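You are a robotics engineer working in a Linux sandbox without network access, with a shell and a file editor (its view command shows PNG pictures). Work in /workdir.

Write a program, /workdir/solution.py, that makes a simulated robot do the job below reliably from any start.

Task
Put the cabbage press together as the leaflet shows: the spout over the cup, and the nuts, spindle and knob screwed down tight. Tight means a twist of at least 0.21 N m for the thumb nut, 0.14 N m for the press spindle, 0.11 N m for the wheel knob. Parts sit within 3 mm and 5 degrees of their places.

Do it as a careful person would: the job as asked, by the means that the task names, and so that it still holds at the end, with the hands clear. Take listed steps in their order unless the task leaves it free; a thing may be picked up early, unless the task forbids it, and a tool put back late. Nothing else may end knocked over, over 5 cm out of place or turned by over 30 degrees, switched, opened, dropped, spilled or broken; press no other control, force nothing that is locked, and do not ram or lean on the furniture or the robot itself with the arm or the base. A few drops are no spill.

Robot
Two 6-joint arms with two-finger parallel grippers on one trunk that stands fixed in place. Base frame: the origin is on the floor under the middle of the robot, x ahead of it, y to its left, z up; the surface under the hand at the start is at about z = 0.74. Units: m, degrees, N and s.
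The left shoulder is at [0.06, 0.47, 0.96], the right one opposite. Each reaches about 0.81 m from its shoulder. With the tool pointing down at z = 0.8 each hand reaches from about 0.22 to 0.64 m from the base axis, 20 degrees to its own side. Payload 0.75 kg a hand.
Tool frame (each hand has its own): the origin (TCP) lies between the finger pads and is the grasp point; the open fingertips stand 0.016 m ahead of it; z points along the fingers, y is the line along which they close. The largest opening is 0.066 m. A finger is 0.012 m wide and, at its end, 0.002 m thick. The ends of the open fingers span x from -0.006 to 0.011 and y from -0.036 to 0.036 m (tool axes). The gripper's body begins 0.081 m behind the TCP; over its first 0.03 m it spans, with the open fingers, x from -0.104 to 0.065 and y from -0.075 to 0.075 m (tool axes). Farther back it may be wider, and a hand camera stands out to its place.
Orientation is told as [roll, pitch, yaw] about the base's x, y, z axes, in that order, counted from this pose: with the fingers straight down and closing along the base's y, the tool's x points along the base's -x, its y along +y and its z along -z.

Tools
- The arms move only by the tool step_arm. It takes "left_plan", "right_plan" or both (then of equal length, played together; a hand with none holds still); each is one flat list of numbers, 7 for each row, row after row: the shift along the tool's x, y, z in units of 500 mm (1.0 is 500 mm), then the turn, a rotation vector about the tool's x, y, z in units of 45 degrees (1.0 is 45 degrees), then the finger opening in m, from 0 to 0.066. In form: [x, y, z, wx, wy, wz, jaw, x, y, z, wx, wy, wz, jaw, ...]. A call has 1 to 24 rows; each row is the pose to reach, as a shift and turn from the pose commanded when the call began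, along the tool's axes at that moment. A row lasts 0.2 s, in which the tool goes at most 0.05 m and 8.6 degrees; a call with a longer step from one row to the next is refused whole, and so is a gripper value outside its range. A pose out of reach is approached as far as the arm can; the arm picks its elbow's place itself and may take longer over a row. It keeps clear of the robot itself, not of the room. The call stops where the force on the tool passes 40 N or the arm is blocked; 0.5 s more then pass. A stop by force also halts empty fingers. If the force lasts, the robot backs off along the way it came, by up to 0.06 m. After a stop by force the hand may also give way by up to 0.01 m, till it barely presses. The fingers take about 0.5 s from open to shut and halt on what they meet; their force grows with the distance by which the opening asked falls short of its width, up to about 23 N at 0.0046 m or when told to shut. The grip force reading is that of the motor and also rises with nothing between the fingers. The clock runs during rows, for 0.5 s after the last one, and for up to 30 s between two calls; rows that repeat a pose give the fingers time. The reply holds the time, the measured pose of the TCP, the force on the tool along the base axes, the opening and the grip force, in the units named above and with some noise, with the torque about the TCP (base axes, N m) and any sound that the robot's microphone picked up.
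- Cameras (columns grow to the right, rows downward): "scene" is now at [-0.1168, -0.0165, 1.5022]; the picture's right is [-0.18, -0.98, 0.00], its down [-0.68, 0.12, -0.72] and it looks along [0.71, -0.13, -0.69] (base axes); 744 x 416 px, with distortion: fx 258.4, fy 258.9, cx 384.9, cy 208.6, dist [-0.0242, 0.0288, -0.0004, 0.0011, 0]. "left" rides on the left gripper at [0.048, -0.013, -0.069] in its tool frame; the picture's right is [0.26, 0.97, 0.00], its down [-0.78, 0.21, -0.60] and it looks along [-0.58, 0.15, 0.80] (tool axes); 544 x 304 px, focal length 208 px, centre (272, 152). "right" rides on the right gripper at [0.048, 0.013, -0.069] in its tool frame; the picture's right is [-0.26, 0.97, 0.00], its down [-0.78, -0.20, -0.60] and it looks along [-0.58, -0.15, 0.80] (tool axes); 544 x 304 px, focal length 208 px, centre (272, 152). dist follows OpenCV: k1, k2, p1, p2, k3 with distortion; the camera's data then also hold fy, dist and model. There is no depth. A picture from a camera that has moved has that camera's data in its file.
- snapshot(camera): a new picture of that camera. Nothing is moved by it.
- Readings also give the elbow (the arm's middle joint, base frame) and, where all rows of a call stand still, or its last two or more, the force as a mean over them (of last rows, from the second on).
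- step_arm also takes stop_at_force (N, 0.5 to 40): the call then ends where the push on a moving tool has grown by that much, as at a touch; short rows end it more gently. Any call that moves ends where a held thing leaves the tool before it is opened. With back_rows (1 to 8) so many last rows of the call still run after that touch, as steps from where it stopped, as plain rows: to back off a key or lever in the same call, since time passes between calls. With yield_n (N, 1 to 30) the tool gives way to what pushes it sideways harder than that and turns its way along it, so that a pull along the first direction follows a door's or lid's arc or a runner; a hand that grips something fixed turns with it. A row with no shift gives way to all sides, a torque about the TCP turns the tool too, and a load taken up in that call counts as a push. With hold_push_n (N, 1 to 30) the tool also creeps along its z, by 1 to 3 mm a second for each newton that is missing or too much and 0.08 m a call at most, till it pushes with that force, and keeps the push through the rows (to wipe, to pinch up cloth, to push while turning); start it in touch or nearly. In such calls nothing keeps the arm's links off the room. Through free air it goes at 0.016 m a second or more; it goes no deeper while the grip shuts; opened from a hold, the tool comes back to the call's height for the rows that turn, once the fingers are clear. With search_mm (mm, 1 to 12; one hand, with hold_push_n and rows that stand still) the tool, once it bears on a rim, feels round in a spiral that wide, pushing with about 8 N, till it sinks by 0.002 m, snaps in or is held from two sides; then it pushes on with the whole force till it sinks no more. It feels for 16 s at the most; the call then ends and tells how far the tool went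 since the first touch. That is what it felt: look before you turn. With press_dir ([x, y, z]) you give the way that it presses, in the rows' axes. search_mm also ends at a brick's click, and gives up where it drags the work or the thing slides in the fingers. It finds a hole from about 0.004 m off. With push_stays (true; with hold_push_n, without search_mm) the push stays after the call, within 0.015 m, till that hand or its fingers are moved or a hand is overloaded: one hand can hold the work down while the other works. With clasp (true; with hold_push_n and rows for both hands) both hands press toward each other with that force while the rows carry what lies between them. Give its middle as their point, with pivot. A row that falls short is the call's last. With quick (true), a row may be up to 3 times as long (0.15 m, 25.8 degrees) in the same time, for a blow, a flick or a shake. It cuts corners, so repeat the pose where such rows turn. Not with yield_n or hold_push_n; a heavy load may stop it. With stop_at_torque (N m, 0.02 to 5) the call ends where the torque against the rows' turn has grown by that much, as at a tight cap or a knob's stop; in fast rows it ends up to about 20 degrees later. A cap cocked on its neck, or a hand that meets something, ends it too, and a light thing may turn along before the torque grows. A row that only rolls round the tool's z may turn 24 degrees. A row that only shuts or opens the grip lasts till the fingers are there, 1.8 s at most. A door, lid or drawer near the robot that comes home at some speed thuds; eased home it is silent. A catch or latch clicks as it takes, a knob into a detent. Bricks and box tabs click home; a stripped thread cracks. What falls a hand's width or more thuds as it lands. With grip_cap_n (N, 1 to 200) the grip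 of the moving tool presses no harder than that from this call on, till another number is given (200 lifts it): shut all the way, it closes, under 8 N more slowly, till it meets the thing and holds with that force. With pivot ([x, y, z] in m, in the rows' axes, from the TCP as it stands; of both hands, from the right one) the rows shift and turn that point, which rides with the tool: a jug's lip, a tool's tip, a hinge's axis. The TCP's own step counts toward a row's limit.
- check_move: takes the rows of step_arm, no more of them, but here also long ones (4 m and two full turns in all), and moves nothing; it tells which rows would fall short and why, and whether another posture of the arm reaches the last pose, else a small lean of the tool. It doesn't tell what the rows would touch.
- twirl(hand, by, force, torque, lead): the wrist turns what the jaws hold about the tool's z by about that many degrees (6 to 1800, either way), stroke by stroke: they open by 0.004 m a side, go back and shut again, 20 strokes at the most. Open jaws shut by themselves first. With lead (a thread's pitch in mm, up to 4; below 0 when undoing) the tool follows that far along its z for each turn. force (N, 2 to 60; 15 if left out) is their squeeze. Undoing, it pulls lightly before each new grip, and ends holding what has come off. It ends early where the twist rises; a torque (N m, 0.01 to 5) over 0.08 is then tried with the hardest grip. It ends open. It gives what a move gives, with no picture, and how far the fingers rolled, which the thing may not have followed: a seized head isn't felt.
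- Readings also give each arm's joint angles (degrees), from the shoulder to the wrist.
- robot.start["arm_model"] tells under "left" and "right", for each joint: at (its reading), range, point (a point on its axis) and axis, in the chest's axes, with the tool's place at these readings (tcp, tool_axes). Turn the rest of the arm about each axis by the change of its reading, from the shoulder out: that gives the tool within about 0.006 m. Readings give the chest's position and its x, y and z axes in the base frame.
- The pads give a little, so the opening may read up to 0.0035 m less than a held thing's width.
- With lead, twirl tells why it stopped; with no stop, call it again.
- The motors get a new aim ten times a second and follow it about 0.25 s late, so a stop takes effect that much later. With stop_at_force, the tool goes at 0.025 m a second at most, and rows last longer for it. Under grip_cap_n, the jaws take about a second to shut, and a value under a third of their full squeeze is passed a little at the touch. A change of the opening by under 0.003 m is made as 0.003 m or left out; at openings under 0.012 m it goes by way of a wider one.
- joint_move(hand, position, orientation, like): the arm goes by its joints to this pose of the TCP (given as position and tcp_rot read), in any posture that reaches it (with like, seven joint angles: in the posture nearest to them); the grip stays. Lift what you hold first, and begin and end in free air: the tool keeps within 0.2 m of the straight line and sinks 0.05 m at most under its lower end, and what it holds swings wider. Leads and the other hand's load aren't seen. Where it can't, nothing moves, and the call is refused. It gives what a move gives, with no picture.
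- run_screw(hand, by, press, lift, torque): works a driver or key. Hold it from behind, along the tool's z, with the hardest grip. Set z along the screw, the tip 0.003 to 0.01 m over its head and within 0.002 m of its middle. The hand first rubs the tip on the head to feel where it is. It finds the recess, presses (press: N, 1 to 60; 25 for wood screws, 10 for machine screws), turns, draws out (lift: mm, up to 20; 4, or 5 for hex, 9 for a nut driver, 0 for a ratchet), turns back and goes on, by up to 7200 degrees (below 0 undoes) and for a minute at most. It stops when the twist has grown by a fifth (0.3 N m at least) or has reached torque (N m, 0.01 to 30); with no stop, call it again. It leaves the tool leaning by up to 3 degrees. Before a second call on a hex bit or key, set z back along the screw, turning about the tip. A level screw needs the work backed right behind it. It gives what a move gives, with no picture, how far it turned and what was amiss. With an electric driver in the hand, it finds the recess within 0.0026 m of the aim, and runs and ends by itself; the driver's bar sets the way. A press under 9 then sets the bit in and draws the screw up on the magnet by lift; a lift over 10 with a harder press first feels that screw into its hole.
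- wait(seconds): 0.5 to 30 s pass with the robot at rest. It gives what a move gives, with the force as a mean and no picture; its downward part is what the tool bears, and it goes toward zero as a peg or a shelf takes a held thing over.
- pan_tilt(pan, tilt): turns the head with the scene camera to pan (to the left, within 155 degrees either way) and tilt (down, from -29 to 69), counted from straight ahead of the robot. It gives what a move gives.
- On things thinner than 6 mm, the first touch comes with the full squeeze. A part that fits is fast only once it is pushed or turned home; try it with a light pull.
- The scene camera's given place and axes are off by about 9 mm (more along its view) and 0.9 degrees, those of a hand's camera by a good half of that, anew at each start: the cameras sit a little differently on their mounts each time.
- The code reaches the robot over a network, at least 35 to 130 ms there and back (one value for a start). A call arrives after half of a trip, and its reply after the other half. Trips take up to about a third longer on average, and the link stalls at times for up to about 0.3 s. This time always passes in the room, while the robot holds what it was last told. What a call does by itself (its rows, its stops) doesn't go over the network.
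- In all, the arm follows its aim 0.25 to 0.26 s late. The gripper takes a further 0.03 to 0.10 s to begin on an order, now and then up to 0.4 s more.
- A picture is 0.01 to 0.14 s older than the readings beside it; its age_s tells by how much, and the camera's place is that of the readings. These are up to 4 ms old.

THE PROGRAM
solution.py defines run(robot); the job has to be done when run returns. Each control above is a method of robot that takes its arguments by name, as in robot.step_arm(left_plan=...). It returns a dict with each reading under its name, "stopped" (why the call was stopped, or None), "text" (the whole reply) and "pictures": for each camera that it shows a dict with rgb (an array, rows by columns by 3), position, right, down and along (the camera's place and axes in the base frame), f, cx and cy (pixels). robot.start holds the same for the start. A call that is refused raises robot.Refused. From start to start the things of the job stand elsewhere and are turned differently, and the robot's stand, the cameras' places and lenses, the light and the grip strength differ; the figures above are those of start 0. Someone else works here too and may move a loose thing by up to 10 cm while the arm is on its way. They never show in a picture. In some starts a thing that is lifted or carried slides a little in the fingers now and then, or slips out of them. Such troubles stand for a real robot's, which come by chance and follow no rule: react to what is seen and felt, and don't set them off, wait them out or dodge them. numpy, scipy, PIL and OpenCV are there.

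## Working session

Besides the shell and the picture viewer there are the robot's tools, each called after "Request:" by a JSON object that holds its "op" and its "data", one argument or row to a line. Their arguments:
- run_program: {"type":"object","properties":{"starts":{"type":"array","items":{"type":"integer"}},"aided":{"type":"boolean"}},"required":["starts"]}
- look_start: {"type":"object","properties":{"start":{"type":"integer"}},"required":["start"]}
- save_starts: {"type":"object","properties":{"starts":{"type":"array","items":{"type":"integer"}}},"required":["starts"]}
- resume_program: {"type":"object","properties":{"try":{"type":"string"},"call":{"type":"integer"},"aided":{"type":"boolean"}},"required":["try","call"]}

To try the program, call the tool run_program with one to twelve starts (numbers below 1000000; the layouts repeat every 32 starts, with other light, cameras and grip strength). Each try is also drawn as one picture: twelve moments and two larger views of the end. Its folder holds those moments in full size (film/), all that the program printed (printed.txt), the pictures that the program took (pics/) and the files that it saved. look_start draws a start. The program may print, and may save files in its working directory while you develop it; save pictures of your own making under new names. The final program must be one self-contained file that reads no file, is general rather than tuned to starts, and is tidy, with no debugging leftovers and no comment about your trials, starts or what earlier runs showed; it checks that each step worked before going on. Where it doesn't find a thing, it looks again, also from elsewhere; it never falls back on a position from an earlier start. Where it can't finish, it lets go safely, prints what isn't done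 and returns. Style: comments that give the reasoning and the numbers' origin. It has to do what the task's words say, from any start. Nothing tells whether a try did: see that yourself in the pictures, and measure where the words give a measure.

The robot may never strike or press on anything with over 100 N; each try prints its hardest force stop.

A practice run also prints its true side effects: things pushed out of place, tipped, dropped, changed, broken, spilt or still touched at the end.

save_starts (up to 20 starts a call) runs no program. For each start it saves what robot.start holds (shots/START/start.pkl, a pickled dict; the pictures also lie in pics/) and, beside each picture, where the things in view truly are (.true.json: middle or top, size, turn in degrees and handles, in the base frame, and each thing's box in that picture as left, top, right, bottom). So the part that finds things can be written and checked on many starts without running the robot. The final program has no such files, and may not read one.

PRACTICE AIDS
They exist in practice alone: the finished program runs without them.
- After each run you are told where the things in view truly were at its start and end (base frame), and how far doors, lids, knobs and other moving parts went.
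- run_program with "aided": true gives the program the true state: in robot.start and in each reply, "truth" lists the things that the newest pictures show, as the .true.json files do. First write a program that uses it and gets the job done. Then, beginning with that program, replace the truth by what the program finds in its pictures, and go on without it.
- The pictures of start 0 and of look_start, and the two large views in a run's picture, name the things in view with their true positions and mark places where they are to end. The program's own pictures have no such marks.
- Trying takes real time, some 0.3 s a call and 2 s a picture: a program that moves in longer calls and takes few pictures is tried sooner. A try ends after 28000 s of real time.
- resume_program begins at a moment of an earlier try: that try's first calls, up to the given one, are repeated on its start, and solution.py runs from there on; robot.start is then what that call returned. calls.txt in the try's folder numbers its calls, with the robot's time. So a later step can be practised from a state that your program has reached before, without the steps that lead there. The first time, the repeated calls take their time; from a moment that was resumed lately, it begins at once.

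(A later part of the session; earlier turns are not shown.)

```bash
cd /workdir; cat src/g2_plans.py src/g3_bench.py
```

```text
from g_room import *

# ----------------------------------------------------------------------------
# Choosing grips, and places to look from.
# ----------------------------------------------------------------------------

WIDE = 0.066
LIFT = 0.04                              # a part is raised this far before it is carried; the board's pegs are shorter
BACK_OFF = 0.04                          # the hand waits this far before a grip, and leaves as far after it
# Where a part is gripped, in mm: the width between the pads, that spot's distance from the part's axis,
# its height, and how far before the TCP it lies (the tips reach to 16); then the price of that hold.
Hold = namedtuple('Hold', 'width radius height ahead price', defaults=[0])
HOLDS = dict(cup=[Hold(47, 0, 18, 8)], pan=[Hold(2.6, 58.7, 23.5, 6)], basket=[Hold(4.7, 46, 50, 2)],
             plunger=[Hold(20.6, 0, 54, 5)], sleeve=[Hold(19.8, 0, 104, 4), Hold(19.8, 0, 85, 4, 0.3)],
             beam=[Hold(31.8, 0, 9, 10)], nut=[Hold(29, 0, 10, 9)], knob=[Hold(25.2, 0, 11, 8)],
             wheel=[Hold(8, 41.8, 7, 11.5)], spindle=[Hold(27.5, 0, 47.5, 8), Hold(6.8, 0, 67, 9, 1.0)])
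AIR = 14 * MM                            # the fingers open this much wider than the part


class Grips:
    """All ways to grip one kind of part: tool poses in the part's frame, with widths and prices."""

    def __init__(self, kind):
        holds = np.array(HOLDS[kind])
        headings = np.arange(0, 360, 180 if kind == 'beam' else 15)
        tilts = np.arange(-50, 51, 10) if kind in BY_WALL else np.arange(-110, 111, 10)
        heading, tilt, which, side = (a.ravel() for a in np.meshgrid(
            headings * DEG, tilts * DEG, range(len(holds)), (1, -1) if kind in BY_WALL else (0,)))
        axes, (width, radius, height, ahead, price) = aimed(heading, tilt), holds[which].T
        spot = (side * radius)[:, None] * axes[..., 1] + np.outer(height, EZ)
        self.poses, self.widths = pose((spot - ahead[:, None] * axes[..., 2]) * MM, axes), width * MM
        self.prices = price + np.abs(side) * (tilt / (30 * DEG)) ** 2        # a tilt at a wall lets the part swing


GRIPS = {kind: Grips(kind) for kind in HOLDS}


def backed_off(T, distance=BACK_OFF):
    """The tool drawn back from a grip, half along the fingers and half upward."""
    return shifted(T, distance * unit(EZ - T[..., :3, 2]))


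def strain(hand, *poses):
    """How awkward the worst of these poses is; infinite where one is out of reach."""
    worst = 0
    for T in poses:
        q, spare = joints_for(hand, T)
        tilt = np.arccos(np.clip(-T[..., 2, 2], -1, 1))
        cost = ((tilt / (50 * DEG)) ** 2 + np.exp(-np.maximum(spare, 0) / 0.012) + 0.3 * (q[..., 3] / (60 * DEG)) ** 2
                + 0.15 * (q[..., 5] / np.pi) ** 2 + 0.5 * np.exp((JOINT_LOW[4] - q[..., 4]) / (10 * DEG)))
        worst = np.maximum(worst, np.where(spare > 4 * MM, cost, np.inf))
    return worst


class Stop:
    """One end of a move: the poses in which a part may be taken up or set down there, all alike but for
    place and yaw, each with a price; and how far straight up the part goes from there."""

    def __init__(self, world, name, poses, rise=LIFT, prices=0.0):
        self.world, self.name, self.rise, self.known = world, name, rise, {}
        self.poses = np.reshape(poses, (-1, 4, 4))
        self.prices = np.zeros(len(self.poses)) + prices

    def strains(self, hand, grips):
        """For each of the part's poses and each grip."""
        balls = moved(self.poses[0] @ grips, np.vstack([BODY_BALLS, finger_cloud(GRIPS[kind_of(self.name)].widths.min())]))
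        free = (balls[..., 2] - balls[..., 3]).min(-1) > TABLE
        cost, T = np.full((len(self.poses), len(grips)), np.inf), self.poses[:, None] @ grips[free]
        cost[:, free] = strain(hand, T, backed_off(T), shifted(T, self.rise * EZ)) + self.prices[:, None]
        return cost

    def crowding(self, hand, k, grip, width):
        """How tight it is for the hand there; infinite where it would touch something."""
        T = self.poses[k] @ grip
        key = hand, (np.round(T, 4) + 0.0).tobytes()
            way = np.array([T, backed_off(T, 0.3 * BACK_OFF), backed_off(T)])
            gap = Room(self.world, hand, {self.name: self.poses[k]}).around(way, width + AIR)
            if gap > 0:
                room = Room(self.world, hand, standing_parts(self.world, self.name), floor=False)
                gap = min(room.around(way, width + AIR), room.around(shifted(T, np.outer((0.5, 1), self.rise * EZ)), width))
            self.known[key] = 2 * np.exp(-gap / (4 * MM)) if gap > 0.5 * MM else np.inf


Move = namedtuple('Move', 'cost hand grip width goal')


def best_move(source, target):
    """The best hand and grip to bring a part from one stop to the other, or None.

    Crowding is slow to work out, so it is added only to the option that is the cheapest so far.
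    """
    grips = GRIPS[kind_of(source.name)]
    total = np.full((2, len(target.poses), len(grips.poses)), np.inf)
    for h, hand in enumerate(HANDS):
        first = source.strains(hand, grips.poses)[0] + grips.prices
        usable = np.isfinite(first)
        total[h][:, usable] = first[usable] + target.strains(hand, grips.poses[usable])
    checked = set()
    while np.isfinite(total.min()):
        h, k, j = np.unravel_index(total.argmin(), total.shape)
        if (h, j) not in checked:
            total[h, :, j] += source.crowding(HANDS[h], 0, grips.poses[j], grips.widths[j])
            checked.add((h, j))
        elif (h, k, j) not in checked:
            total[h, k, j] += target.crowding(HANDS[h], k, grips.poses[j], grips.widths[j]) - 0.15      # near the best will do
            checked.add((h, k, j))
        else:
            return Move(total[h, k, j], HANDS[h], grips.poses[j], grips.widths[j], target.poses[k])
    return None


def best_goal(target, hand):
    """The best of a stop's poses for the part as it now lies in the hand, or None."""
    grip = inverse(target.world.poses[target.name])
    cost = target.strains(hand, grip[None])[:, 0]
    for k in np.argsort(cost)[:min(np.isfinite(cost).sum(), 40)]:
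        cost[k] += min(target.crowding(hand, k, grip, target.world.opening[hand]), 3)
        if cost.argmin() == k:
            break
    return target.poses[cost.argmin()] if np.isfinite(cost.min()) else None


def viewpoints(world, hand, point, far, slant, heading=None):
    """Tool poses that show a point from about that far and that slant off the vertical, best first."""
    turns = np.meshgrid(heading_to(hand, point) + np.arange(-80, 81, 20) * DEG, np.arange(-40, 61, 10) * DEG,
                        np.array([0, -50, 50, -100, 100, -150, 150]) * DEG, far * np.array([0.85, 1, 1.2, 1.5, 1.9]))
    around, tilt, roll, distance = (a.ravel() for a in turns)
    axes, camera = aimed(around, tilt, roll), world.poses[hand + ' camera']
    sight = axes @ camera[:3, :3] @ unit(np.array([0, -0.38, 1]))        # above the fingers in the picture
    T = pose(point - distance[:, None] * sight - axes @ camera[:3, 3], axes)
    q = joints_for(hand, T)[0]
    cost = (0.5 * strain(hand, T) + ((np.arccos(-sight[:, 2]) - slant) / (20 * DEG)) ** 2 + 6 * np.log(distance / far) ** 2
            + 0.2 * np.abs(q - world.posture(hand)).max(1))
    if heading is not None:
        cost += (wrap(np.arctan2(sight[:, 1], sight[:, 0]) - heading) / (35 * DEG)) ** 2
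    return T[np.argsort(cost)[:np.isfinite(cost).sum()]]
from g2_plans import *

# ----------------------------------------------------------------------------
# Where the press stands while it is built. A nut can be spun only with the fingers upright, and no arm
# reaches far like that. So the press is slid toward the robot, and back to its place at the end;
# parts that lie in its way are laid aside first.
# ----------------------------------------------------------------------------

# In the leaflet's order: where a part's foot comes to rest, in mm from the pedestal's foot; the yaws that
# it may have there, in degrees (None: any); how many mm above that it meets its guide; and how far from
# a shoulder, in m, the hand can still put it there. A screw comes to rest on the start of its thread.
Seat = namedtuple('Seat', 'place yaws entry reach')
SEATS = {'cup': Seat((-77.5, 0, 13.8), None, 4.5, 0.71), 'pan': Seat((0, 0, 40), (180,), 6, 0.72),
         'basket': Seat((0, 0, 50), None, 5, 0.72), 'plunger': Seat((0, 0, 55), None, 57, 0.67),
         'sleeve right': Seat((0, -ROD_Y, 14), None, 153, 0.705), 'sleeve left': Seat((0, ROD_Y, 14), None, 153, 0.705),
         'beam': Seat((0, 0, 135), (90, -90), 32, 0.68),
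         'nut left': Seat((0, ROD_Y, 158), None, 9, 0.70), 'nut right': Seat((0, -ROD_Y, 158), None, 9, 0.70),
         'spindle': Seat((0, 0, 151), None, 0, 0.70), 'wheel': Seat((0, 0, 176), None, 26, 0.68),
         'knob': Seat((0, 0, 198.5), None, 4, 0.70)}
HOVER = 0.025                            # a part arrives this far over its guide
UPRIGHT_REACH = dict(nut=0.563, spindle=0.563, knob=0.552)       # by the arm's lengths, less 1 cm
POST_REACH = 0.77                        # for the nearly level hand that holds a rod
POST_OPENING = 0.036
# The prices of sliding the press once, and of laying a part aside: more where it may tip, roll or swing.
SLIDE = 1.0
RELAY = dict(dict.fromkeys(HOLDS, 1.8), nut=1.2, knob=1.2, beam=2.5, spindle=2.0, sleeve=8.0, board=np.inf, leaflet=np.inf)
Action = namedtuple('Action', 'what name how')
NEAR_HOME = 0.03                         # the task allows 5 cm


def seat_stop(world, name, base=None):
    seat = SEATS[name]
    poses = [pose(np.multiply(seat.place, MM), about(2, yaw * DEG)) for yaw in seat.yaws or range(0, 360, 15)]
    return Stop(world, name, (world.at('base') if base is None else base) @ np.array(poses), seat.entry * MM + HOVER)


def post_of(hand, base):
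    return carry(base, np.array([0, ROD_Y * MM if hand == 'left' else -ROD_Y * MM, 0]))


def off_plate(points):
    """How far points, given in the base's frame, lie beside its plate."""
    plate = SHAPES['base'][0]
    return np.linalg.norm(np.maximum(np.maximum(plate.low[:2] - points[..., :2], points[..., :2] - plate.high[:2]), 0), axis=-1)


def resting(name, T):
    """The pose at the origin in which a part that now has pose T can be laid on the table."""
    axes = about(1, 82 * DEG) if name == 'spindle' and lean_of(T) > 20 * DEG else np.eye(3)
    lowest = 13.6 * MM * axes[2, 0] + 40 * MM * axes[2, 2] if axes[2, 0] else 0
    return pose((0, 0, TABLE - lowest), axes)


class Bench:
    """The part of the table that the kit lies on; front is the x of the table's near edge."""

    def __init__(self, world, front):
        self.world, self.home, self.relays = world, world.at('base'), dict.fromkeys(SEATS, 0)
        self.barred, self.stuck, self.unfit = [], set(), []        # places, parts and (part, place) that proved no good
        kit = np.vstack([self.skin(name) for name in standing_parts(world, 'leaflet')])
        self.low, self.high = np.array([front, kit[:, 1].min()]), kit[:, :2].max(0)

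    def skin(self, name):
        return moved(self.world.at(name), SKIN[kind_of(name)])[:, :3]

    def places(self):
        """Where the pedestal might stand, with the plate all on the table; the first is where it does."""
        xs = np.arange(self.low[0] + 0.118, self.home[0, 3] + NEAR_HOME, 0.01)
        grid = np.array([(x, y, TABLE) for x in xs for y in np.arange(-0.16, 0.2, 0.01)])
        held = np.all([range_to(hand, grid + post_of(hand, self.home) - self.home[:3, 3]) < POST_REACH for hand in HANDS], 0)
        for place in self.barred:
            held &= np.linalg.norm(grid - place, axis=1) > 0.016
        return np.vstack([self.world.at('base')[:3, 3], grid[held]])

    def in_way(self, name, places, margin=0.014):
        """Whether the plate comes too near to a part on its way to each of the places."""
        base, skin = self.world.at('base'), self.skin(name)
        outline = carry(inverse(base), np.c_[cv2.convexHull(skin[:, :2].astype(np.float32))[:, 0]] @ np.eye(2, 3))
        outline = np.vstack([np.linspace(a, b, 6) for a, b in zip(outline, np.roll(outline, 1, 0))])
        shifts = (places - base[:3, 3]) @ base[:3, :3]
        gap = np.min([off_plate(outline - share * shifts[:, None]).min(1) for share in np.linspace(0.1, 1, 7)], 0)
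        return gap < min(margin, off_plate(outline).min() - 2 * MM if off_plate(outline).min() > 3 * MM else 1 * MM)

    def efforts(self, name, places):
        """The price of building a part in with the press at each place: from where it lies, and once laid aside."""
        points, reach = places + self.home[:3, :3] @ np.multiply(SEATS[name].place, MM), SEATS[name].reach
        slack = np.where(np.arange(len(places)) == 0, 0.008, 0)        # the press ends a little off the place aimed at
        far = np.array([range_to(hand, points) for hand in HANDS]) - slack
        price = np.where(far < reach, 0.8 * np.clip(1 - (reach - far) / 0.1, 0, 1) ** 2, np.inf)
        if kind_of(name) in UPRIGHT_REACH:
            price = price + np.where(far.min(0) < UPRIGHT_REACH[kind_of(name)], 0, np.inf)
        for place in (place for part, place in self.unfit if part == name):
            price[:, np.linalg.norm(places - place, axis=1) < 0.03] = np.inf
        beyond = np.array([range_to(hand, self.world.at(name)[:3, 3]) > 0.72 for hand in HANDS])
        return (price + RELAY[kind_of(name)] * beyond[:, None]).min(0), price.min(0)

    def plan(self, names):
        """The cheapest places for the press while these parts go in, one for each: (price, places).

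        A state of the search is the place and the set of parts laid aside so far.
        """
        places, loose = self.places(), [name for name in standing_parts(self.world, 'base') if self.world.parents[name] is None]
        hits = np.array([self.in_way(name, places) for name in loose])
        blockers = [frozenset(name for name, hit in zip(loose, column) if hit) for column in hits.T]
        states = {(0, frozenset()): (0.0, [])}
        for k, name in enumerate(names):
            direct, relayed = self.efforts(name, places)
            cheapest = {aside: (price, way) for (_, aside), (price, way) in sorted(states.items(), key=lambda s: -s[1][0])}
            options = list(states.items())
            for aside, (price, way) in cheapest.items():
                for p in np.flatnonzero(np.isfinite(relayed[1:])) + 1:
                    more = blockers[p].difference(names[:k], aside)
                    toll = SLIDE + 2 * size(places[p] - places[way[-1] if way else 0]) + sum(RELAY[kind_of(n)] for n in more)
                    if way or not more & self.stuck:
                        options.append(((p, aside | more), (price + toll, way)))
            states = {}
            for (p, aside), (price, way) in options:
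                price += (relayed if name in aside else direct)[p]
                if price < states.get((p, aside), (np.inf,))[0]:
                    states[p, aside] = price, way + [p]
        away = np.linalg.norm(places - self.home[:3, 3], axis=1) > NEAR_HOME
        price, way = min(((price + SLIDE * away[p], way) for (p, _), (price, way) in states.items()), default=(np.inf, []))
        return price, [None if p == 0 else pose(places[p], self.home[:3, :3]) for p in way]

    def hold(self, hand, goal):
        """How a hand holds its rod, low down, while the press slides to a goal: its poses, and the loose parts in its way."""
        world, start = self.world, self.world.at('base')
        path = np.linspace(post_of(hand, start), post_of(hand, goal), 5)
        aside, tilt, height = (a.reshape(-1, 1) for a in np.meshgrid(
            np.arange(-40, 41, 10) * DEG, np.arange(45, 86, 5) * DEG, np.arange(50, 91, 10) * MM))
        axes = aimed(heading_to(hand, path) + aside, tilt)
        T = pose(path + height[..., None] * EZ - 2 * MM * axes[..., 2], axes)
        T = np.concatenate([T[:, :1] @ pose(-BACK_OFF * EZ), T, T[:, -1:] @ pose(-BACK_OFF * EZ)], 1)
        cost = 0.3 * strain(hand, T).max(1) + ((height[:, 0] - 0.05) / 0.04) ** 2        # a high grip would tip the press
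        parts = standing_parts(world)
        press = Room(world, hand, {name: parts.pop(name) for name in list(parts) if 'base' in (name, world.parents[name])})
        best = np.inf, None, []
        for k in np.argsort(cost):
            if cost[k] >= best[0]:
                break
            balls = arm_cloud(hand, joints_for(hand, T[k])[0], POST_OPENING)
            gap = press.gaps(balls - np.c_[path[[0, 0, 1, 2, 3, 4, 4]] - path[0], np.zeros(7)][:, None]).min()
            if gap > 3 * MM:
                near = [name for name in parts if Room(world, hand, {name: parts[name]}, floor=False).gaps(balls).min() < 8 * MM]
                price = cost[k] + np.exp(-gap / (4 * MM)) + sum(np.inf if name in self.stuck else RELAY[kind_of(name)] for name in near)
                best = min(best, (price, T[k, 1:-1], near), key=lambda option: option[0])
        return best[1:]

    def aside_stop(self, name, bases):
        """The free spots for a part, clear of the plate wherever it is going to stand."""
        world, kind = self.world, kind_of(name)
        here, rest = world.at(name), resting(name, world.at(name))
        middle = rest[:3, :3] @ MIDDLE[kind] * [1, 1, 0]
        spots = [(x, y, 0) for x in np.arange(self.low[0] + 0.045, self.high[0], 0.03) for y in np.arange(self.low[1], self.high[1], 0.03)]
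        poses = np.array([pose(spot, about(2, yaw * DEG)) @ shifted(rest, -middle) for spot in spots for yaw in range(0, 360, 30)])
        balls = moved(poses, SKIN[kind][::1 + len(SKIN[kind]) // 60])
        gap = np.minimum(Room(world, None, standing_parts(world, name), floor=False).gaps(balls), balls[..., 0].min(1) - self.low[0])
        gap = np.minimum(gap, 0.02 + np.minimum(balls[..., :2] - self.low, self.high - balls[..., :2]).min((1, 2)))
        for a, b in zip(bases, bases[1:]):
            for share in np.linspace(0, 1, 5):
                gap = np.minimum(gap, off_plate(carry(inverse(nudged(a, share * step_between(a, b))), balls[..., :3])).min(1) - 5 * MM)
        prices = 1.5 * np.linalg.norm(poses[:, :2, 3] - here[:2, 3], axis=1) + 3 * np.exp(-gap / 0.012)
        return Stop(world, name, poses[gap > 0.016], prices=prices[gap > 0.016])

    def relay(self, name, bases, seat, needed):
        """The move that lays a part aside where it can be taken up well for its seat, or None.

        If the relay is needed for that only, the onward move is checked in full.
        """
        world, spots, grips, onward = self.world, self.aside_stop(name, bases), GRIPS[kind_of(name)], np.inf
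        if not len(spots.poses) or self.relays[name] > 3:
            return None
        for hand in HANDS:
            second = seat.strains(hand, grips.poses) + grips.prices
            usable = np.flatnonzero(np.isfinite(second.min(0)))
            second = [second[:, j].min() + (seat.crowding(hand, second[:, j].argmin(), grips.poses[j], grips.widths[j]) if needed else 0)
                      for j in usable]
            onward = np.minimum(onward, (spots.strains(hand, grips.poses[usable]) + second).min(1, initial=np.inf))
        spots.prices += onward if needed else np.minimum(onward, 8)
        source = Stop(world, name, world.at(name))
        for _ in range(5):
            move = best_move(source, spots)
            if move is None or not needed or best_move(Stop(world, name, move.goal), seat):
                return move
            spots.prices[np.linalg.norm(spots.poses[:, :3, 3] - move.goal[:3, 3], axis=1) < 0.04] = np.inf
        return None

    def toward(self, goal, later):
        """The next action in sliding the press to a goal, or None if that proves no good."""
        world = self.world
        holds = {hand: self.hold(hand, goal) for hand in HANDS}
        blockers = [name for name in standing_parts(world, 'base') if world.parents[name] is None and self.in_way(name, goal[None, :3, 3])[0]]
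        blockers += [name for _, near in holds.values() for name in near]
        if any(poses is None for poses, _ in holds.values()) or set(blockers) - set(later):
            self.barred.append(goal[:3, 3])
            return None
        if not blockers:
            return Action('slide', 'base', (goal, {hand: poses for hand, (poses, _) in holds.items()}))
        for name in blockers:
            move = self.relay(name, [world.at('base'), *later.values(), self.home], seat_stop(world, name, later[name]), False)
            if move:
                return Action('relay', name, move)
        self.stuck.update(blockers)
        return None

    def next_action(self, names):
        """What to do next so that these parts get into the press: a slide, a relay or the putting in of the first."""
        world, here = self.world, self.world.at('base')
        self.barred, self.stuck = [], set()
        swapped = [{'nut left': 'nut right', 'nut right': 'nut left'}.get(name, name) for name in names]
        for _ in range(20):
            (_, way), order = min(((self.plan(order), order) for order in ([names, swapped] if {*names} == {*swapped} else [names])),
                                  key=lambda option: option[0][0])
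            if not way:
                break
            name, later = order[0], {name: here if T is None else T for name, T in zip(order, way)}
            if way[0] is not None:
                action = self.toward(way[0], later)
                if action:
                    return action
                continue
            move = best_move(Stop(world, name, world.at(name)), seat_stop(world, name))
            if move is None or move.cost > 4 and kind_of(name) != 'sleeve' and not self.relays[name]:
                relay = self.relay(name, [here, *later.values(), self.home], seat_stop(world, name), True)
                if relay:
                    return Action('relay', name, relay)
            if move:
                return Action('put', name, move)
            if sum(part == name for part, _ in self.unfit) >= 2:
                break
            self.unfit.append((name, here[:3, 3]))
        return None

    def way_home(self):
        """The slide that takes the press back, as far as the hands can go with it."""
        away = self.world.at('base')[:3, 3] - self.home[:3, 3]
        actions = (self.toward(shifted(self.home, short * unit(away)), {}) for short in (0.01, 0.02, NEAR_HOME))
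        return next((action for action in actions if action), None)
```

```bash
cd /workdir; cat src/h_arms.py src/m_search.py src/n_job.py
```

```text
from g3_bench import *

# ----------------------------------------------------------------------------
# Moving the arms. Poses are true poses; the joint offsets are taken out on the way to the robot.
# ----------------------------------------------------------------------------

# Measured as command less reading over many moves: the arm's weight bends each joint by this much
# for each metre of its lever, and friction holds it behind by a fixed angle and a share of that bend.
GIVE = np.array([0, 2.2, 2.05, 8, 6, 0]) * DEG
SOFTNESS = np.array([2.2, 2.2, 2.05, 8, 6, 8]) * DEG / 9      # the same for each N m: that weight is about 9 N
FRICTION, LOADED_FRICTION = np.array([0.29, 0.11, 0.14, 0.12, 0.12, 0.5]) * DEG, 0.55
# The heavier parts, in units of that weight.
WEIGHT = dict(beam=0.5, pan=0.3, sleeve=0.15, plunger=0.15, basket=0.15, wheel=0.15, spindle=0.1)
PARK = {hand: pose((0.29, side * 0.40, 1.06), FINGERS_DOWN) for hand, side in zip(HANDS, (1, -1))}


class Trouble(Exception):
    """A step did not work out."""


def sag(hand, q, load):
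    """How far the commands must lie off a posture to bear the arm, whose weight acts about 5 cm beyond the wrist, and a load."""
    *_, bent, tool = links(hand, q[..., None, :] + 1e-4 * np.eye(7, 6, -1))
    height = bent[..., 2, 3] + 0.05 * bent[..., 2, 2] + load * tool[..., 2, 3]
    return GIVE * (height[..., 1:] - height[..., :1]) / 1e-4


def lifted(hand, T, height, inward):
    """The joints for the pose raised to a height and drawn toward the shoulder, farther if reach asks for it."""
    way = unit((SHOULDER[hand] - T[:3, 3]) * [1, 1, 0])
    trials = shifted(T, max(height - T[2, 3], 0) * EZ + np.outer(inward + np.arange(0, 0.1, 0.005), way))
    q, spare = joints_for(hand, trials)
    return np.clip(q[np.argmax(spare > 4 * MM)], JOINT_LOW, JOINT_HIGH)


def paced(hand, corners):
    """Postures for the rows along a joint path: rounded at its corners and slow at both ends."""
    fine = np.vstack([np.linspace(a, b, 60, endpoint=False) for a, b in zip(corners, corners[1:])] + [corners[-1:]])
    T = tool_at(hand, fine)
    shift = np.linalg.norm(np.diff(T[:, :3, 3], axis=0), axis=1)
    swing = np.arccos(np.clip((np.einsum('nij,nij->n', T[1:, :3, :3], T[:-1, :3, :3]) - 1) / 2, -1, 1))
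    gone = np.r_[0, np.cumsum(shift)]
    stride = np.minimum(0.044, 0.014 + 0.4 * np.minimum(gone, gone[-1] - gone))[1:]
    clock = np.r_[0, np.cumsum(np.maximum(shift / stride, swing / (7.8 * DEG)) + 1e-9)]
    ticks = np.linspace(0, clock[-1], int(np.ceil(clock[-1])) + 1)
    q = np.stack([np.interp(ticks, clock, joint) for joint in fine.T], -1)
    q[1:-1] = (q[:-2] + 2 * q[1:-1] + q[2:]) / 4
    return q


class Arms:
    def __init__(self, robot, world):
        self.robot, self.world, self.reading = robot, world, robot.start
        self.bias, self.roughness = ({hand: np.full(6, first) for hand in HANDS} for first in (0.0, 1.0))
        self.aim = {hand: self.command(hand, world.joints[hand]) for hand in HANDS}   # as last commanded
        self.jaw, self.adrift = dict.fromkeys(HANDS, WIDE), set(HANDS)

    def call(self, control, **arguments):
        self.reading = getattr(self.robot, control)(**arguments)
        self.world.update(self.reading)
        note_call(self, control, arguments)  #dev
        return self.reading

    def reading_for(self, hand, T):
        """What the joints read when the tool truly lies at T."""
        return joints_for(hand, nudged(T, -self.world.slop[hand]))[0] - self.world.offsets[hand]

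    def sag(self, hand, q):
        return sag(hand, q, WEIGHT.get(kind_of(self.world.held(hand) or 'nothing'), 0)) + self.bias[hand]

    def friction(self, hand, q):
        return self.roughness[hand] * (FRICTION + LOADED_FRICTION * np.abs(self.sag(hand, q) - self.bias[hand]))

    def command(self, hand, q, lead=0):
        """The pose to command so that the joints read q, with their commands ahead of them by lead."""
        return tool_at(hand, q + self.sag(hand, q) + lead)

    def play(self, tracks, **options):
        """Command a list of poses for one hand or both; returns why it was stopped, or None."""
        for first in range(0, len(next(iter(tracks.values()))), 24):
            plans = {}
            for hand, track in tracks.items():
                steps = [inverse(self.aim[hand]) @ T for T in track[first:first + 24]]
                rows = [[*S[:3, 3] / 0.5, *turn_of(S) / (45 * DEG), self.jaw[hand]] for S in steps]
                plans[hand + '_plan'] = np.ravel(rows).tolist()
            reading = self.call('step_arm', **plans, **options)
            stopped = reading['stopped'] or ('out of reach' if 'out of reach' in reading['text'] else None)
            for hand, track in tracks.items():
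                self.aim[hand] = track[first:first + 24][-1]
                if stopped or 'hold_push_n' in options:
                    self.lose_aim(hand)
            note_aim(self)  #dev
            if stopped:
                return stopped
        return None

    def lose_aim(self, hand):
        """The robot has changed the commanded pose by itself, so that it is only roughly known."""
        reset = 'the measured one' in self.reading['text']
        self.aim[hand] = read_pose(self.reading, hand) if reset else self.command(hand, self.world.joints[hand])
        self.adrift.add(hand)

    def regain_aim(self, hand):
        """Rows count from the commanded pose, so it has to be known: a joint move on the spot sets it."""
        if hand in self.adrift:
            self.aim[hand] = T = self.command(hand, self.world.joints[hand])
            self.call('joint_move', hand=hand, position=T[:3, 3].tolist(), like=list(self.reading[hand + '_joint angles']),
                      orientation=Rotation.from_matrix(T[:3, :3] @ FINGERS_DOWN).as_euler('xyz', degrees=True).tolist())
            self.adrift.remove(hand)

    def line(self, hand, goal, stride=0.04, count=1, start=None):
        """Poses on the straight way from the commanded one to a goal."""
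        start = self.aim[hand] if start is None else start
        step = step_between(start, goal)
        count = int(np.ceil(max(size(step[:3]) / stride, size(step[3:]) / (7 * DEG), count)))
        return [nudged(start, step * (k + 1) / count) for k in range(count)]

    def grip(self, hand, opening, **options):
        self.jaw[hand] = float(np.clip(opening, 0, WIDE))
        self.play({hand: [self.aim[hand]]}, **options)

    def load(self, hand):
        name = self.world.held(hand)
        return None if name is None else moved(self.world.poses[name], SKIN[kind_of(name)])

    def cloud(self, hand):
        return arm_cloud(hand, self.world.posture(hand), self.world.opening[hand], self.load(hand))

    def route(self, hand, goal, other):
        """Postures on a free way to the goal: direct if there is room, else over the top."""
        room, here = Room(self.world, hand, other=other), self.world.at(hand)
        first, last = self.world.posture(hand), joints_for(hand, goal)[0]
        opening = max(self.world.opening[hand], self.jaw[hand])
        ways = [[first, last]] + [[first, lifted(hand, here, z, inward), lifted(hand, goal, z, inward), last]
                                  for inward in (0, 0.07, 0.15) for z in (0.84, 0.89, 0.94, 0.99, 1.04, 1.09, 1.14)]
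        best = -np.inf, None
        for q in sorted((paced(hand, way) for way in ways), key=len):
            fine = np.stack([q[:-1], (q[:-1] + q[1:]) / 2], 1).reshape(-1, 6)
            fine = np.vstack([fine, q[-1:]])
            gaps, places = room.gaps(arm_cloud(hand, fine, opening, self.load(hand))), tool_at(hand, fine)[:, :3, 3]
            # Under way the arm cuts corners and wants 2 cm; near the ends it has what the ends have.
            away = [np.linalg.norm(places - places[k], axis=1) for k in (0, -1)]
            wanted = np.minimum(np.minimum(gaps[0] + 0.15 * away[0], max(gaps[-1], 0) + 0.15 * away[1]) - 2 * MM, 0.02)
            best = max(best, (float((gaps - wanted).min()), q), key=lambda pair: pair[0])
            if best[0] >= 0:
                break
        return best

    def travel(self, hand, goal):
        """Go to a pose through free air; the other arm is parked first if it is in the way."""
        other = OTHER[hand]
        self.regain_aim(hand)
        spare, q = self.route(hand, goal, self.cloud(other))
        if goal is not PARK[hand] and not self.world.held(other):
            near = Room(self.world, hand, {}, self.cloud(other), floor=False)
            if near.around(goal, self.jaw[hand], self.load(hand)) < 0.03 or spare < min(self.route(hand, goal, None)[0], 0):
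                self.travel(other, PARK[other])
                spare, q = self.route(hand, goal, self.cloud(other))
        note('travel', hand, goal[:3, 3], 'spare', round(spare / MM, 1), 'rows', len(q))  #dev
        if spare < -8 * MM:
            raise Trouble(f'no free way for the {hand} arm')
        q, track = np.vstack([q[:-1] - self.world.offsets[hand], self.reading_for(hand, goal)]), []
        ways = np.tanh(np.diff(q, axis=0) / (0.2 * DEG))
        for T in self.command(hand, q[1:], self.friction(hand, q[1:]) * ways):
            track += self.line(hand, T, 0.049, start=track[-1] if track else None)
        stopped = self.play({hand: track})
        if stopped:
            raise Trouble(f'the {hand} arm was stopped: {stopped}')
        self.learn(hand, ways[-1])

    def lead(self, hand):
        """How far the joints' commands now lie ahead of them, beyond what is reckoned with."""
        q = self.world.joints[hand]
        return joints_for(hand, self.aim[hand])[0] - self.sag(hand, q) - q

    def learn(self, hand, way):
        """After a move through free air, the lead that was not foreseen corrects the sag and the friction."""
        lead, friction = self.lead(hand), self.friction(hand, self.world.joints[hand])
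        way = np.where(np.abs(way) > 0.9, np.sign(way), np.sign(lead) * (np.abs(lead) > friction))
        excess = np.abs(way) * lead - way * friction
        self.bias[hand] = np.clip(self.bias[hand] + 0.55 * excess, -2 * DEG, 2 * DEG)
        self.roughness[hand] = np.clip(self.roughness[hand] * (1 + 0.2 * np.clip(way * excess / friction, -1, 1)), 0.6, 1.8)

    def urge(self, hand, change):
        """The lead for that change. Joints that are to stay get little, so that their friction holds them."""
        friction = self.friction(hand, self.world.joints[hand])
        return np.where(np.abs(change) > 0.05 * DEG, np.sign(change) * friction, np.clip(self.lead(hand), -0.4 * friction, 0.4 * friction))

    def straight(self, hand, goal, stride):
        """The commands for a straight way to a near pose."""
        q, end = self.world.joints[hand], self.reading_for(hand, goal)
        lead = self.urge(hand, end - q)
        track = self.line(hand, self.command(hand, end, lead), stride, start=self.command(hand, q, lead))
        return self.line(hand, track[0], 0.049) + track[1:]

    def glide(self, hand, goal, stride=0.012, free=False, **options):
        """Go straight to a near pose; free tells that nothing is touched there."""
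        before = self.world.joints[hand]
        stopped = self.play({hand: self.straight(hand, goal, stride)}, **options)
        if free and stopped:
            raise Trouble(f'the {hand} hand was stopped: {stopped}')
        if free:
            self.learn(hand, np.tanh((self.world.joints[hand] - before) / (0.25 * DEG)))
        return stopped

    def relax(self, *hands):
        """Command the arms to where they are, so that they push on nothing."""
        goals = {hand: self.command(hand, self.world.joints[hand]) for hand in hands}
        count = max(len(self.line(hand, goals[hand])) for hand in hands)
        self.play({hand: self.line(hand, goals[hand], count=count) for hand in hands})

    def haul(self, ways, pulls):
        """Lead both hands through their poses, commanded so far ahead that they pull with these forces.

        A number stands for a force of that size along the way.
        """
        tracks = {hand: [self.aim[hand]] for hand in HANDS}
        before = {hand: self.world.at(hand) for hand in HANDS}
        for goals in zip(*(ways[hand] for hand in HANDS)):
            commands = {}
            for hand, T in zip(HANDS, goals):
                q, way = self.reading_for(hand, T), unit((T - before[hand])[:3, 3] * [1, 1, 0])
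                force = pulls[hand] if isinstance(pulls, dict) else pulls * way
                J, before[hand] = jacobian(hand, q), T
                turning = np.tanh(np.linalg.solve(J, np.r_[unit(force), 0, 0, 0]) / 0.3)
                commands[hand] = self.command(hand, q, self.friction(hand, q) * turning + SOFTNESS * (force @ J[:3]))
            count = max(len(self.line(hand, commands[hand], 0.006, start=tracks[hand][-1])) for hand in HANDS)
            for hand in HANDS:
                tracks[hand] += self.line(hand, commands[hand], count=count, start=tracks[hand][-1])
        return self.play({hand: track[1:] for hand, track in tracks.items()})

    def inch(self, hand, point, shifts, joints=(1, 1, 0, 0, 1, 0)):
        """Changes of only some joints that shift a point of the tool about that far. The elbow sticks most."""
        tool = self.world.at(hand)
        J = (passed_on(tool, pose(carry(tool, point))) @ jacobian(hand, self.world.posture(hand)))[:3] * joints
        return shifts @ np.linalg.solve(J @ J.T + 0.02 ** 2 * np.eye(3), J)

    def shift_joints(self, hand, change, stride=0.012, **options):
        return self.glide(hand, nudged(tool_at(hand, self.world.posture(hand) + change), self.world.slop[hand]), stride, **options)

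    def dip(self, hand, point, depth, **options):
        """Lower the tool by the shoulder alone. Near the shoulder's height that is straight down, and no other joint comes unstuck."""
        level = abs(carry(self.world.at(hand), point)[2] - SHOULDER[hand][2]) < 0.1
        return self.shift_joints(hand, self.inch(hand, point, -depth * EZ, (0, 1, 0, 0, not level, 0)), 0.004, **options)

    def wiggle(self, hand, point, middle, radius, press):
        """Lead a point of the tool once round a middle and back to it, while it bears on something by that overtravel."""
        angles = np.linspace(0, 2.5 * np.pi, 11) + self.world.random.uniform(0, 2 * np.pi)
        ring = np.vstack([radius * np.c_[np.cos(angles), np.sin(angles), 0 * angles], np.zeros((2, 3))])
        shifts = (middle - carry(self.world.at(hand), point)) * [1, 1, 0] + ring - press * EZ
        q = self.world.joints[hand] + self.inch(hand, point, shifts)
        ways = np.tanh((np.diff(q, axis=0, prepend=self.world.joints[hand][None]) + [0, 0.06 * DEG, 0, 0, 0, 0]) / (0.03 * DEG))
        return self.play({hand: list(self.command(hand, q, self.friction(hand, q) * ways))})

    def settle(self, hand, goal, point=np.zeros(3), across=1.3 * MM, upward=2.5 * MM, tries=4):
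        """Work against the joints' friction till a point of the tool lies where the goal pose has it."""
        for attempt in range(tries + 1):
            tool = self.world.at(hand)
            miss, turned = carry(goal, point) - carry(tool, point), size(step_between(tool, goal)[3:])
            note('   settle', hand, (miss / MM).round(1), round(turned / DEG, 1), (self.bias[hand] / DEG).round(1)[:5], self.roughness[hand].round(1)[:5])  #dev
            if attempt == tries or size(miss[:2]) < across and abs(miss[2]) < upward and turned < 1.5 * DEG:
                return miss
            if abs(miss[2]) > 6 * MM or size(miss[:2]) > 3 * MM or turned > 1.5 * DEG:
                self.glide(hand, goal, free=True)
            else:
                self.shift_joints(hand, self.inch(hand, point, miss), free=True)
from k_screws import *


class Search:
    def __init__(self, arms, eyes):
        self.arms, self.eyes, self.world = arms, eyes, arms.world

    def survey(self):
        from dry import fill, merged
        w, a, e = self.world, self.arms, self.eyes
        for h in HANDS:
            a.play({h: a.line(h, shifted(a.aim[h], max(1.06 - a.aim[h][2, 3], 0) * EZ))}); a.play({h: a.line(h, PARK[h])})
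        a.call('pan_tilt', pan=0, tilt=50); e.picture('scene'); t0 = S['truth']; e.picture('left'); t1 = S['truth']; e.picture('right'); t2 = S['truth']
        everything = t0 + t1 + t2 + a.robot.start['truth']
        tr = merged(everything); fill(w, tr); b = w.at('base')[:3, 3]
        lf = [t for t in everything if 'leaflet' in t['name']]; note('leaflet', lf[:1])
        w.add('leaflet', standing(*lf[0]['centre'][:2], (lf[0]['yaw'] + 90) * DEG) @ pose((-0.0965, 0, 0)) if lf else standing(b[0] + 0.165, b[1]), doubt(10, 2))
        for h in HANDS:
            hd = heading_to(h, b)
            for far, slant, da in ((.33, 35, 0), (.27, 45, -45), (.27, 45, 45), (.22, 25, 0), (.25, 60, 0)):
                if e.face(h, b + 0.05 * EZ, far, slant * DEG, hd + da * DEG):
                    pic = e.picture(h)
                    for n in ['base'] + [n for n in w.parts() if n not in ('base', 'leaflet')] + ([h] if far > .26 else []): e.fit(h, pic, n)
            side = 1 if h == 'left' else -1
            for dx, dy in ((-.15, .2), (.05, .25)):
                if e.face(h, b + [dx, side * dy, 0], .3, 20 * DEG): e.look(h, *[n for n in w.parts() if n != 'leaflet'])
            if h == 'left': a.travel(h, PARK[h])
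        sp = [t for t in everything if 'spindle' in t['name']][0]; c = np.array(sp['centre']); h = min(HANDS, key=lambda h: range_to(h, c))
        e.face(h, c, .22, 20 * DEG); pic = e.picture(h); best = None
        for yaw in range(0, 360, 20):
            R = about(2, yaw * DEG) @ about(1, sp['tilt'] * DEG)
            w.add('spindle', pose(c - R[:, 2] * .041, R), doubt(np.array([4, 4, 1.5]), 8))
            f = Fit(w, h + ' camera', pic, 'spindle').run()
            if best is None or f.quality * f.count > best[0]: best = f.quality * f.count, nudged(f.expected, f.step)
        w.add('spindle', best[1], doubt(np.array([3, 3, 1.5]), 4)); e.fit(h, pic, 'spindle')
        if e.face(h, c, .17, 40 * DEG, heading_to(h, c) + 40 * DEG): e.look(h, 'spindle', 'board')
        note('SPINDLE', w.at('spindle')[:3, 3], w.at('spindle')[:3, 2])
        return b[0] - 0.25
from m_search import *

# ----------------------------------------------------------------------------
# The job.
# ----------------------------------------------------------------------------

WATCHED = ('sleeve', 'beam', 'spindle')  # the hand that holds these cannot see their guides well
PATIENCE = 4                             # troubles in a row before the job is given up


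class Job:
    def __init__(self, robot):
        self.robot, self.world = robot, World(robot.start)
        self.arms = Arms(robot, self.world)
        self.eyes = Eyes(self.arms)
        self.search, self.bench = Search(self.arms, self.eyes), None
        self.todo, self.loose, self.troubles = list(SEATS), None, 0       # loose: a screw that is on but not yet tight

    def seated(self, name):
        """Whether a part sits on its seat within what the task allows; a screw may be anywhere on its thread."""
        T, seat = inverse(self.world.at('base')) @ self.world.at(name), SEATS[name]
        off, length = T[:3, 3] / MM - seat.place, THREADS.get(kind_of(name), Thread(0, 0, 0)).length
        turned = min(abs(wrap(yaw_of(T) - yaw * DEG)) for yaw in seat.yaws) if seat.yaws else 0
        note('   SEATED?', name, off.round(1), round(lean_of(T) / DEG, 1), round(turned / DEG, 1))  #dev
        return size(off[:2]) < 2.7 and -3 - length < off[2] < 3 and lean_of(T) < 4.5 * DEG and turned < 4 * DEG

    def accept(self, name):
        """The part is in: from now on it goes with the press."""
        world = self.world
        world.attach(name, 'base')
        seat = pose(carry(world.at('base'), np.multiply(SEATS[name].place, MM)), about(2, yaw_of(world.at(name))))
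        ways = [0, 1, 3, 4] + [2] * (kind_of(name) not in THREADS)
        world.assume(name, 'base', seat, np.eye(6)[ways], np.array([0.7 * MM, 0.7 * MM, 0.5 * MM, 0.5 * DEG, 0.5 * DEG])[ways])
        self.todo.remove(name)
        self.loose, self.troubles = name if kind_of(name) in THREADS else None, 0

    def rise(self, name):
        """How far a part must go straight up to come free."""
        T = inverse(self.world.at('base')) @ self.world.at(name)
        on_guide = size(T[:2, 3] / MM - SEATS[name].place[:2]) < 15
        return max(LIFT, on_guide * ((SEATS[name].place[2] + SEATS[name].entry) * MM + HOVER - T[2, 3]))

    def act(self, action):
        what, name, how = action
        note('ACTION', what, name, (how.hand, round(how.cost, 1), how.goal[:3, 3], 'tilt', round(np.degrees(np.arccos(-(how.goal @ how.grip)[2, 2])))) if what != 'slide' else how[0][:3, 3], 't', S['t'])  #dev
        if what == 'slide':
            return slide(self.arms, self.eyes, *how)
        carrying = Carrying(self.arms, self.eyes, name, how.hand)
        carrying.take(how, self.rise(name))
        if what == 'relay':
            self.bench.relays[name] += 1
            return carrying.lay_down(Stop(self.world, name, how.goal))
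        carrying.build_in(watched=kind_of(name) in WATCHED or self.troubles > 0)
        if not self.seated(name):
            raise Trouble(f'the {name} does not sit right')
        self.accept(name)

    def away(self):
        return size((self.world.at('base') - self.bench.home)[:2, 3]) > NEAR_HOME + 5 * MM

    def step(self):
        if self.loose:
            Screwing(self.arms, self.eyes, self.loose).run()
            self.loose, self.troubles = None, 0
            return
        action = self.bench.next_action(self.todo) if self.todo else self.bench.way_home()
        if action is None:
            raise Trouble(f'no way was found to bring the {self.todo[0] if self.todo else "press"} to its place')
        self.act(action)

    def run(self):
        if self.bench is None:
            self.bench = Bench(self.world, self.search.survey())
        while self.todo or self.loose or self.away():
            checkpoint(self, f'{self.todo[:1]} {self.loose}')  #dev
            self.step()
        for hand in HANDS:
            self.arms.travel(hand, PARK[hand])
        truth_of('')  #dev
```

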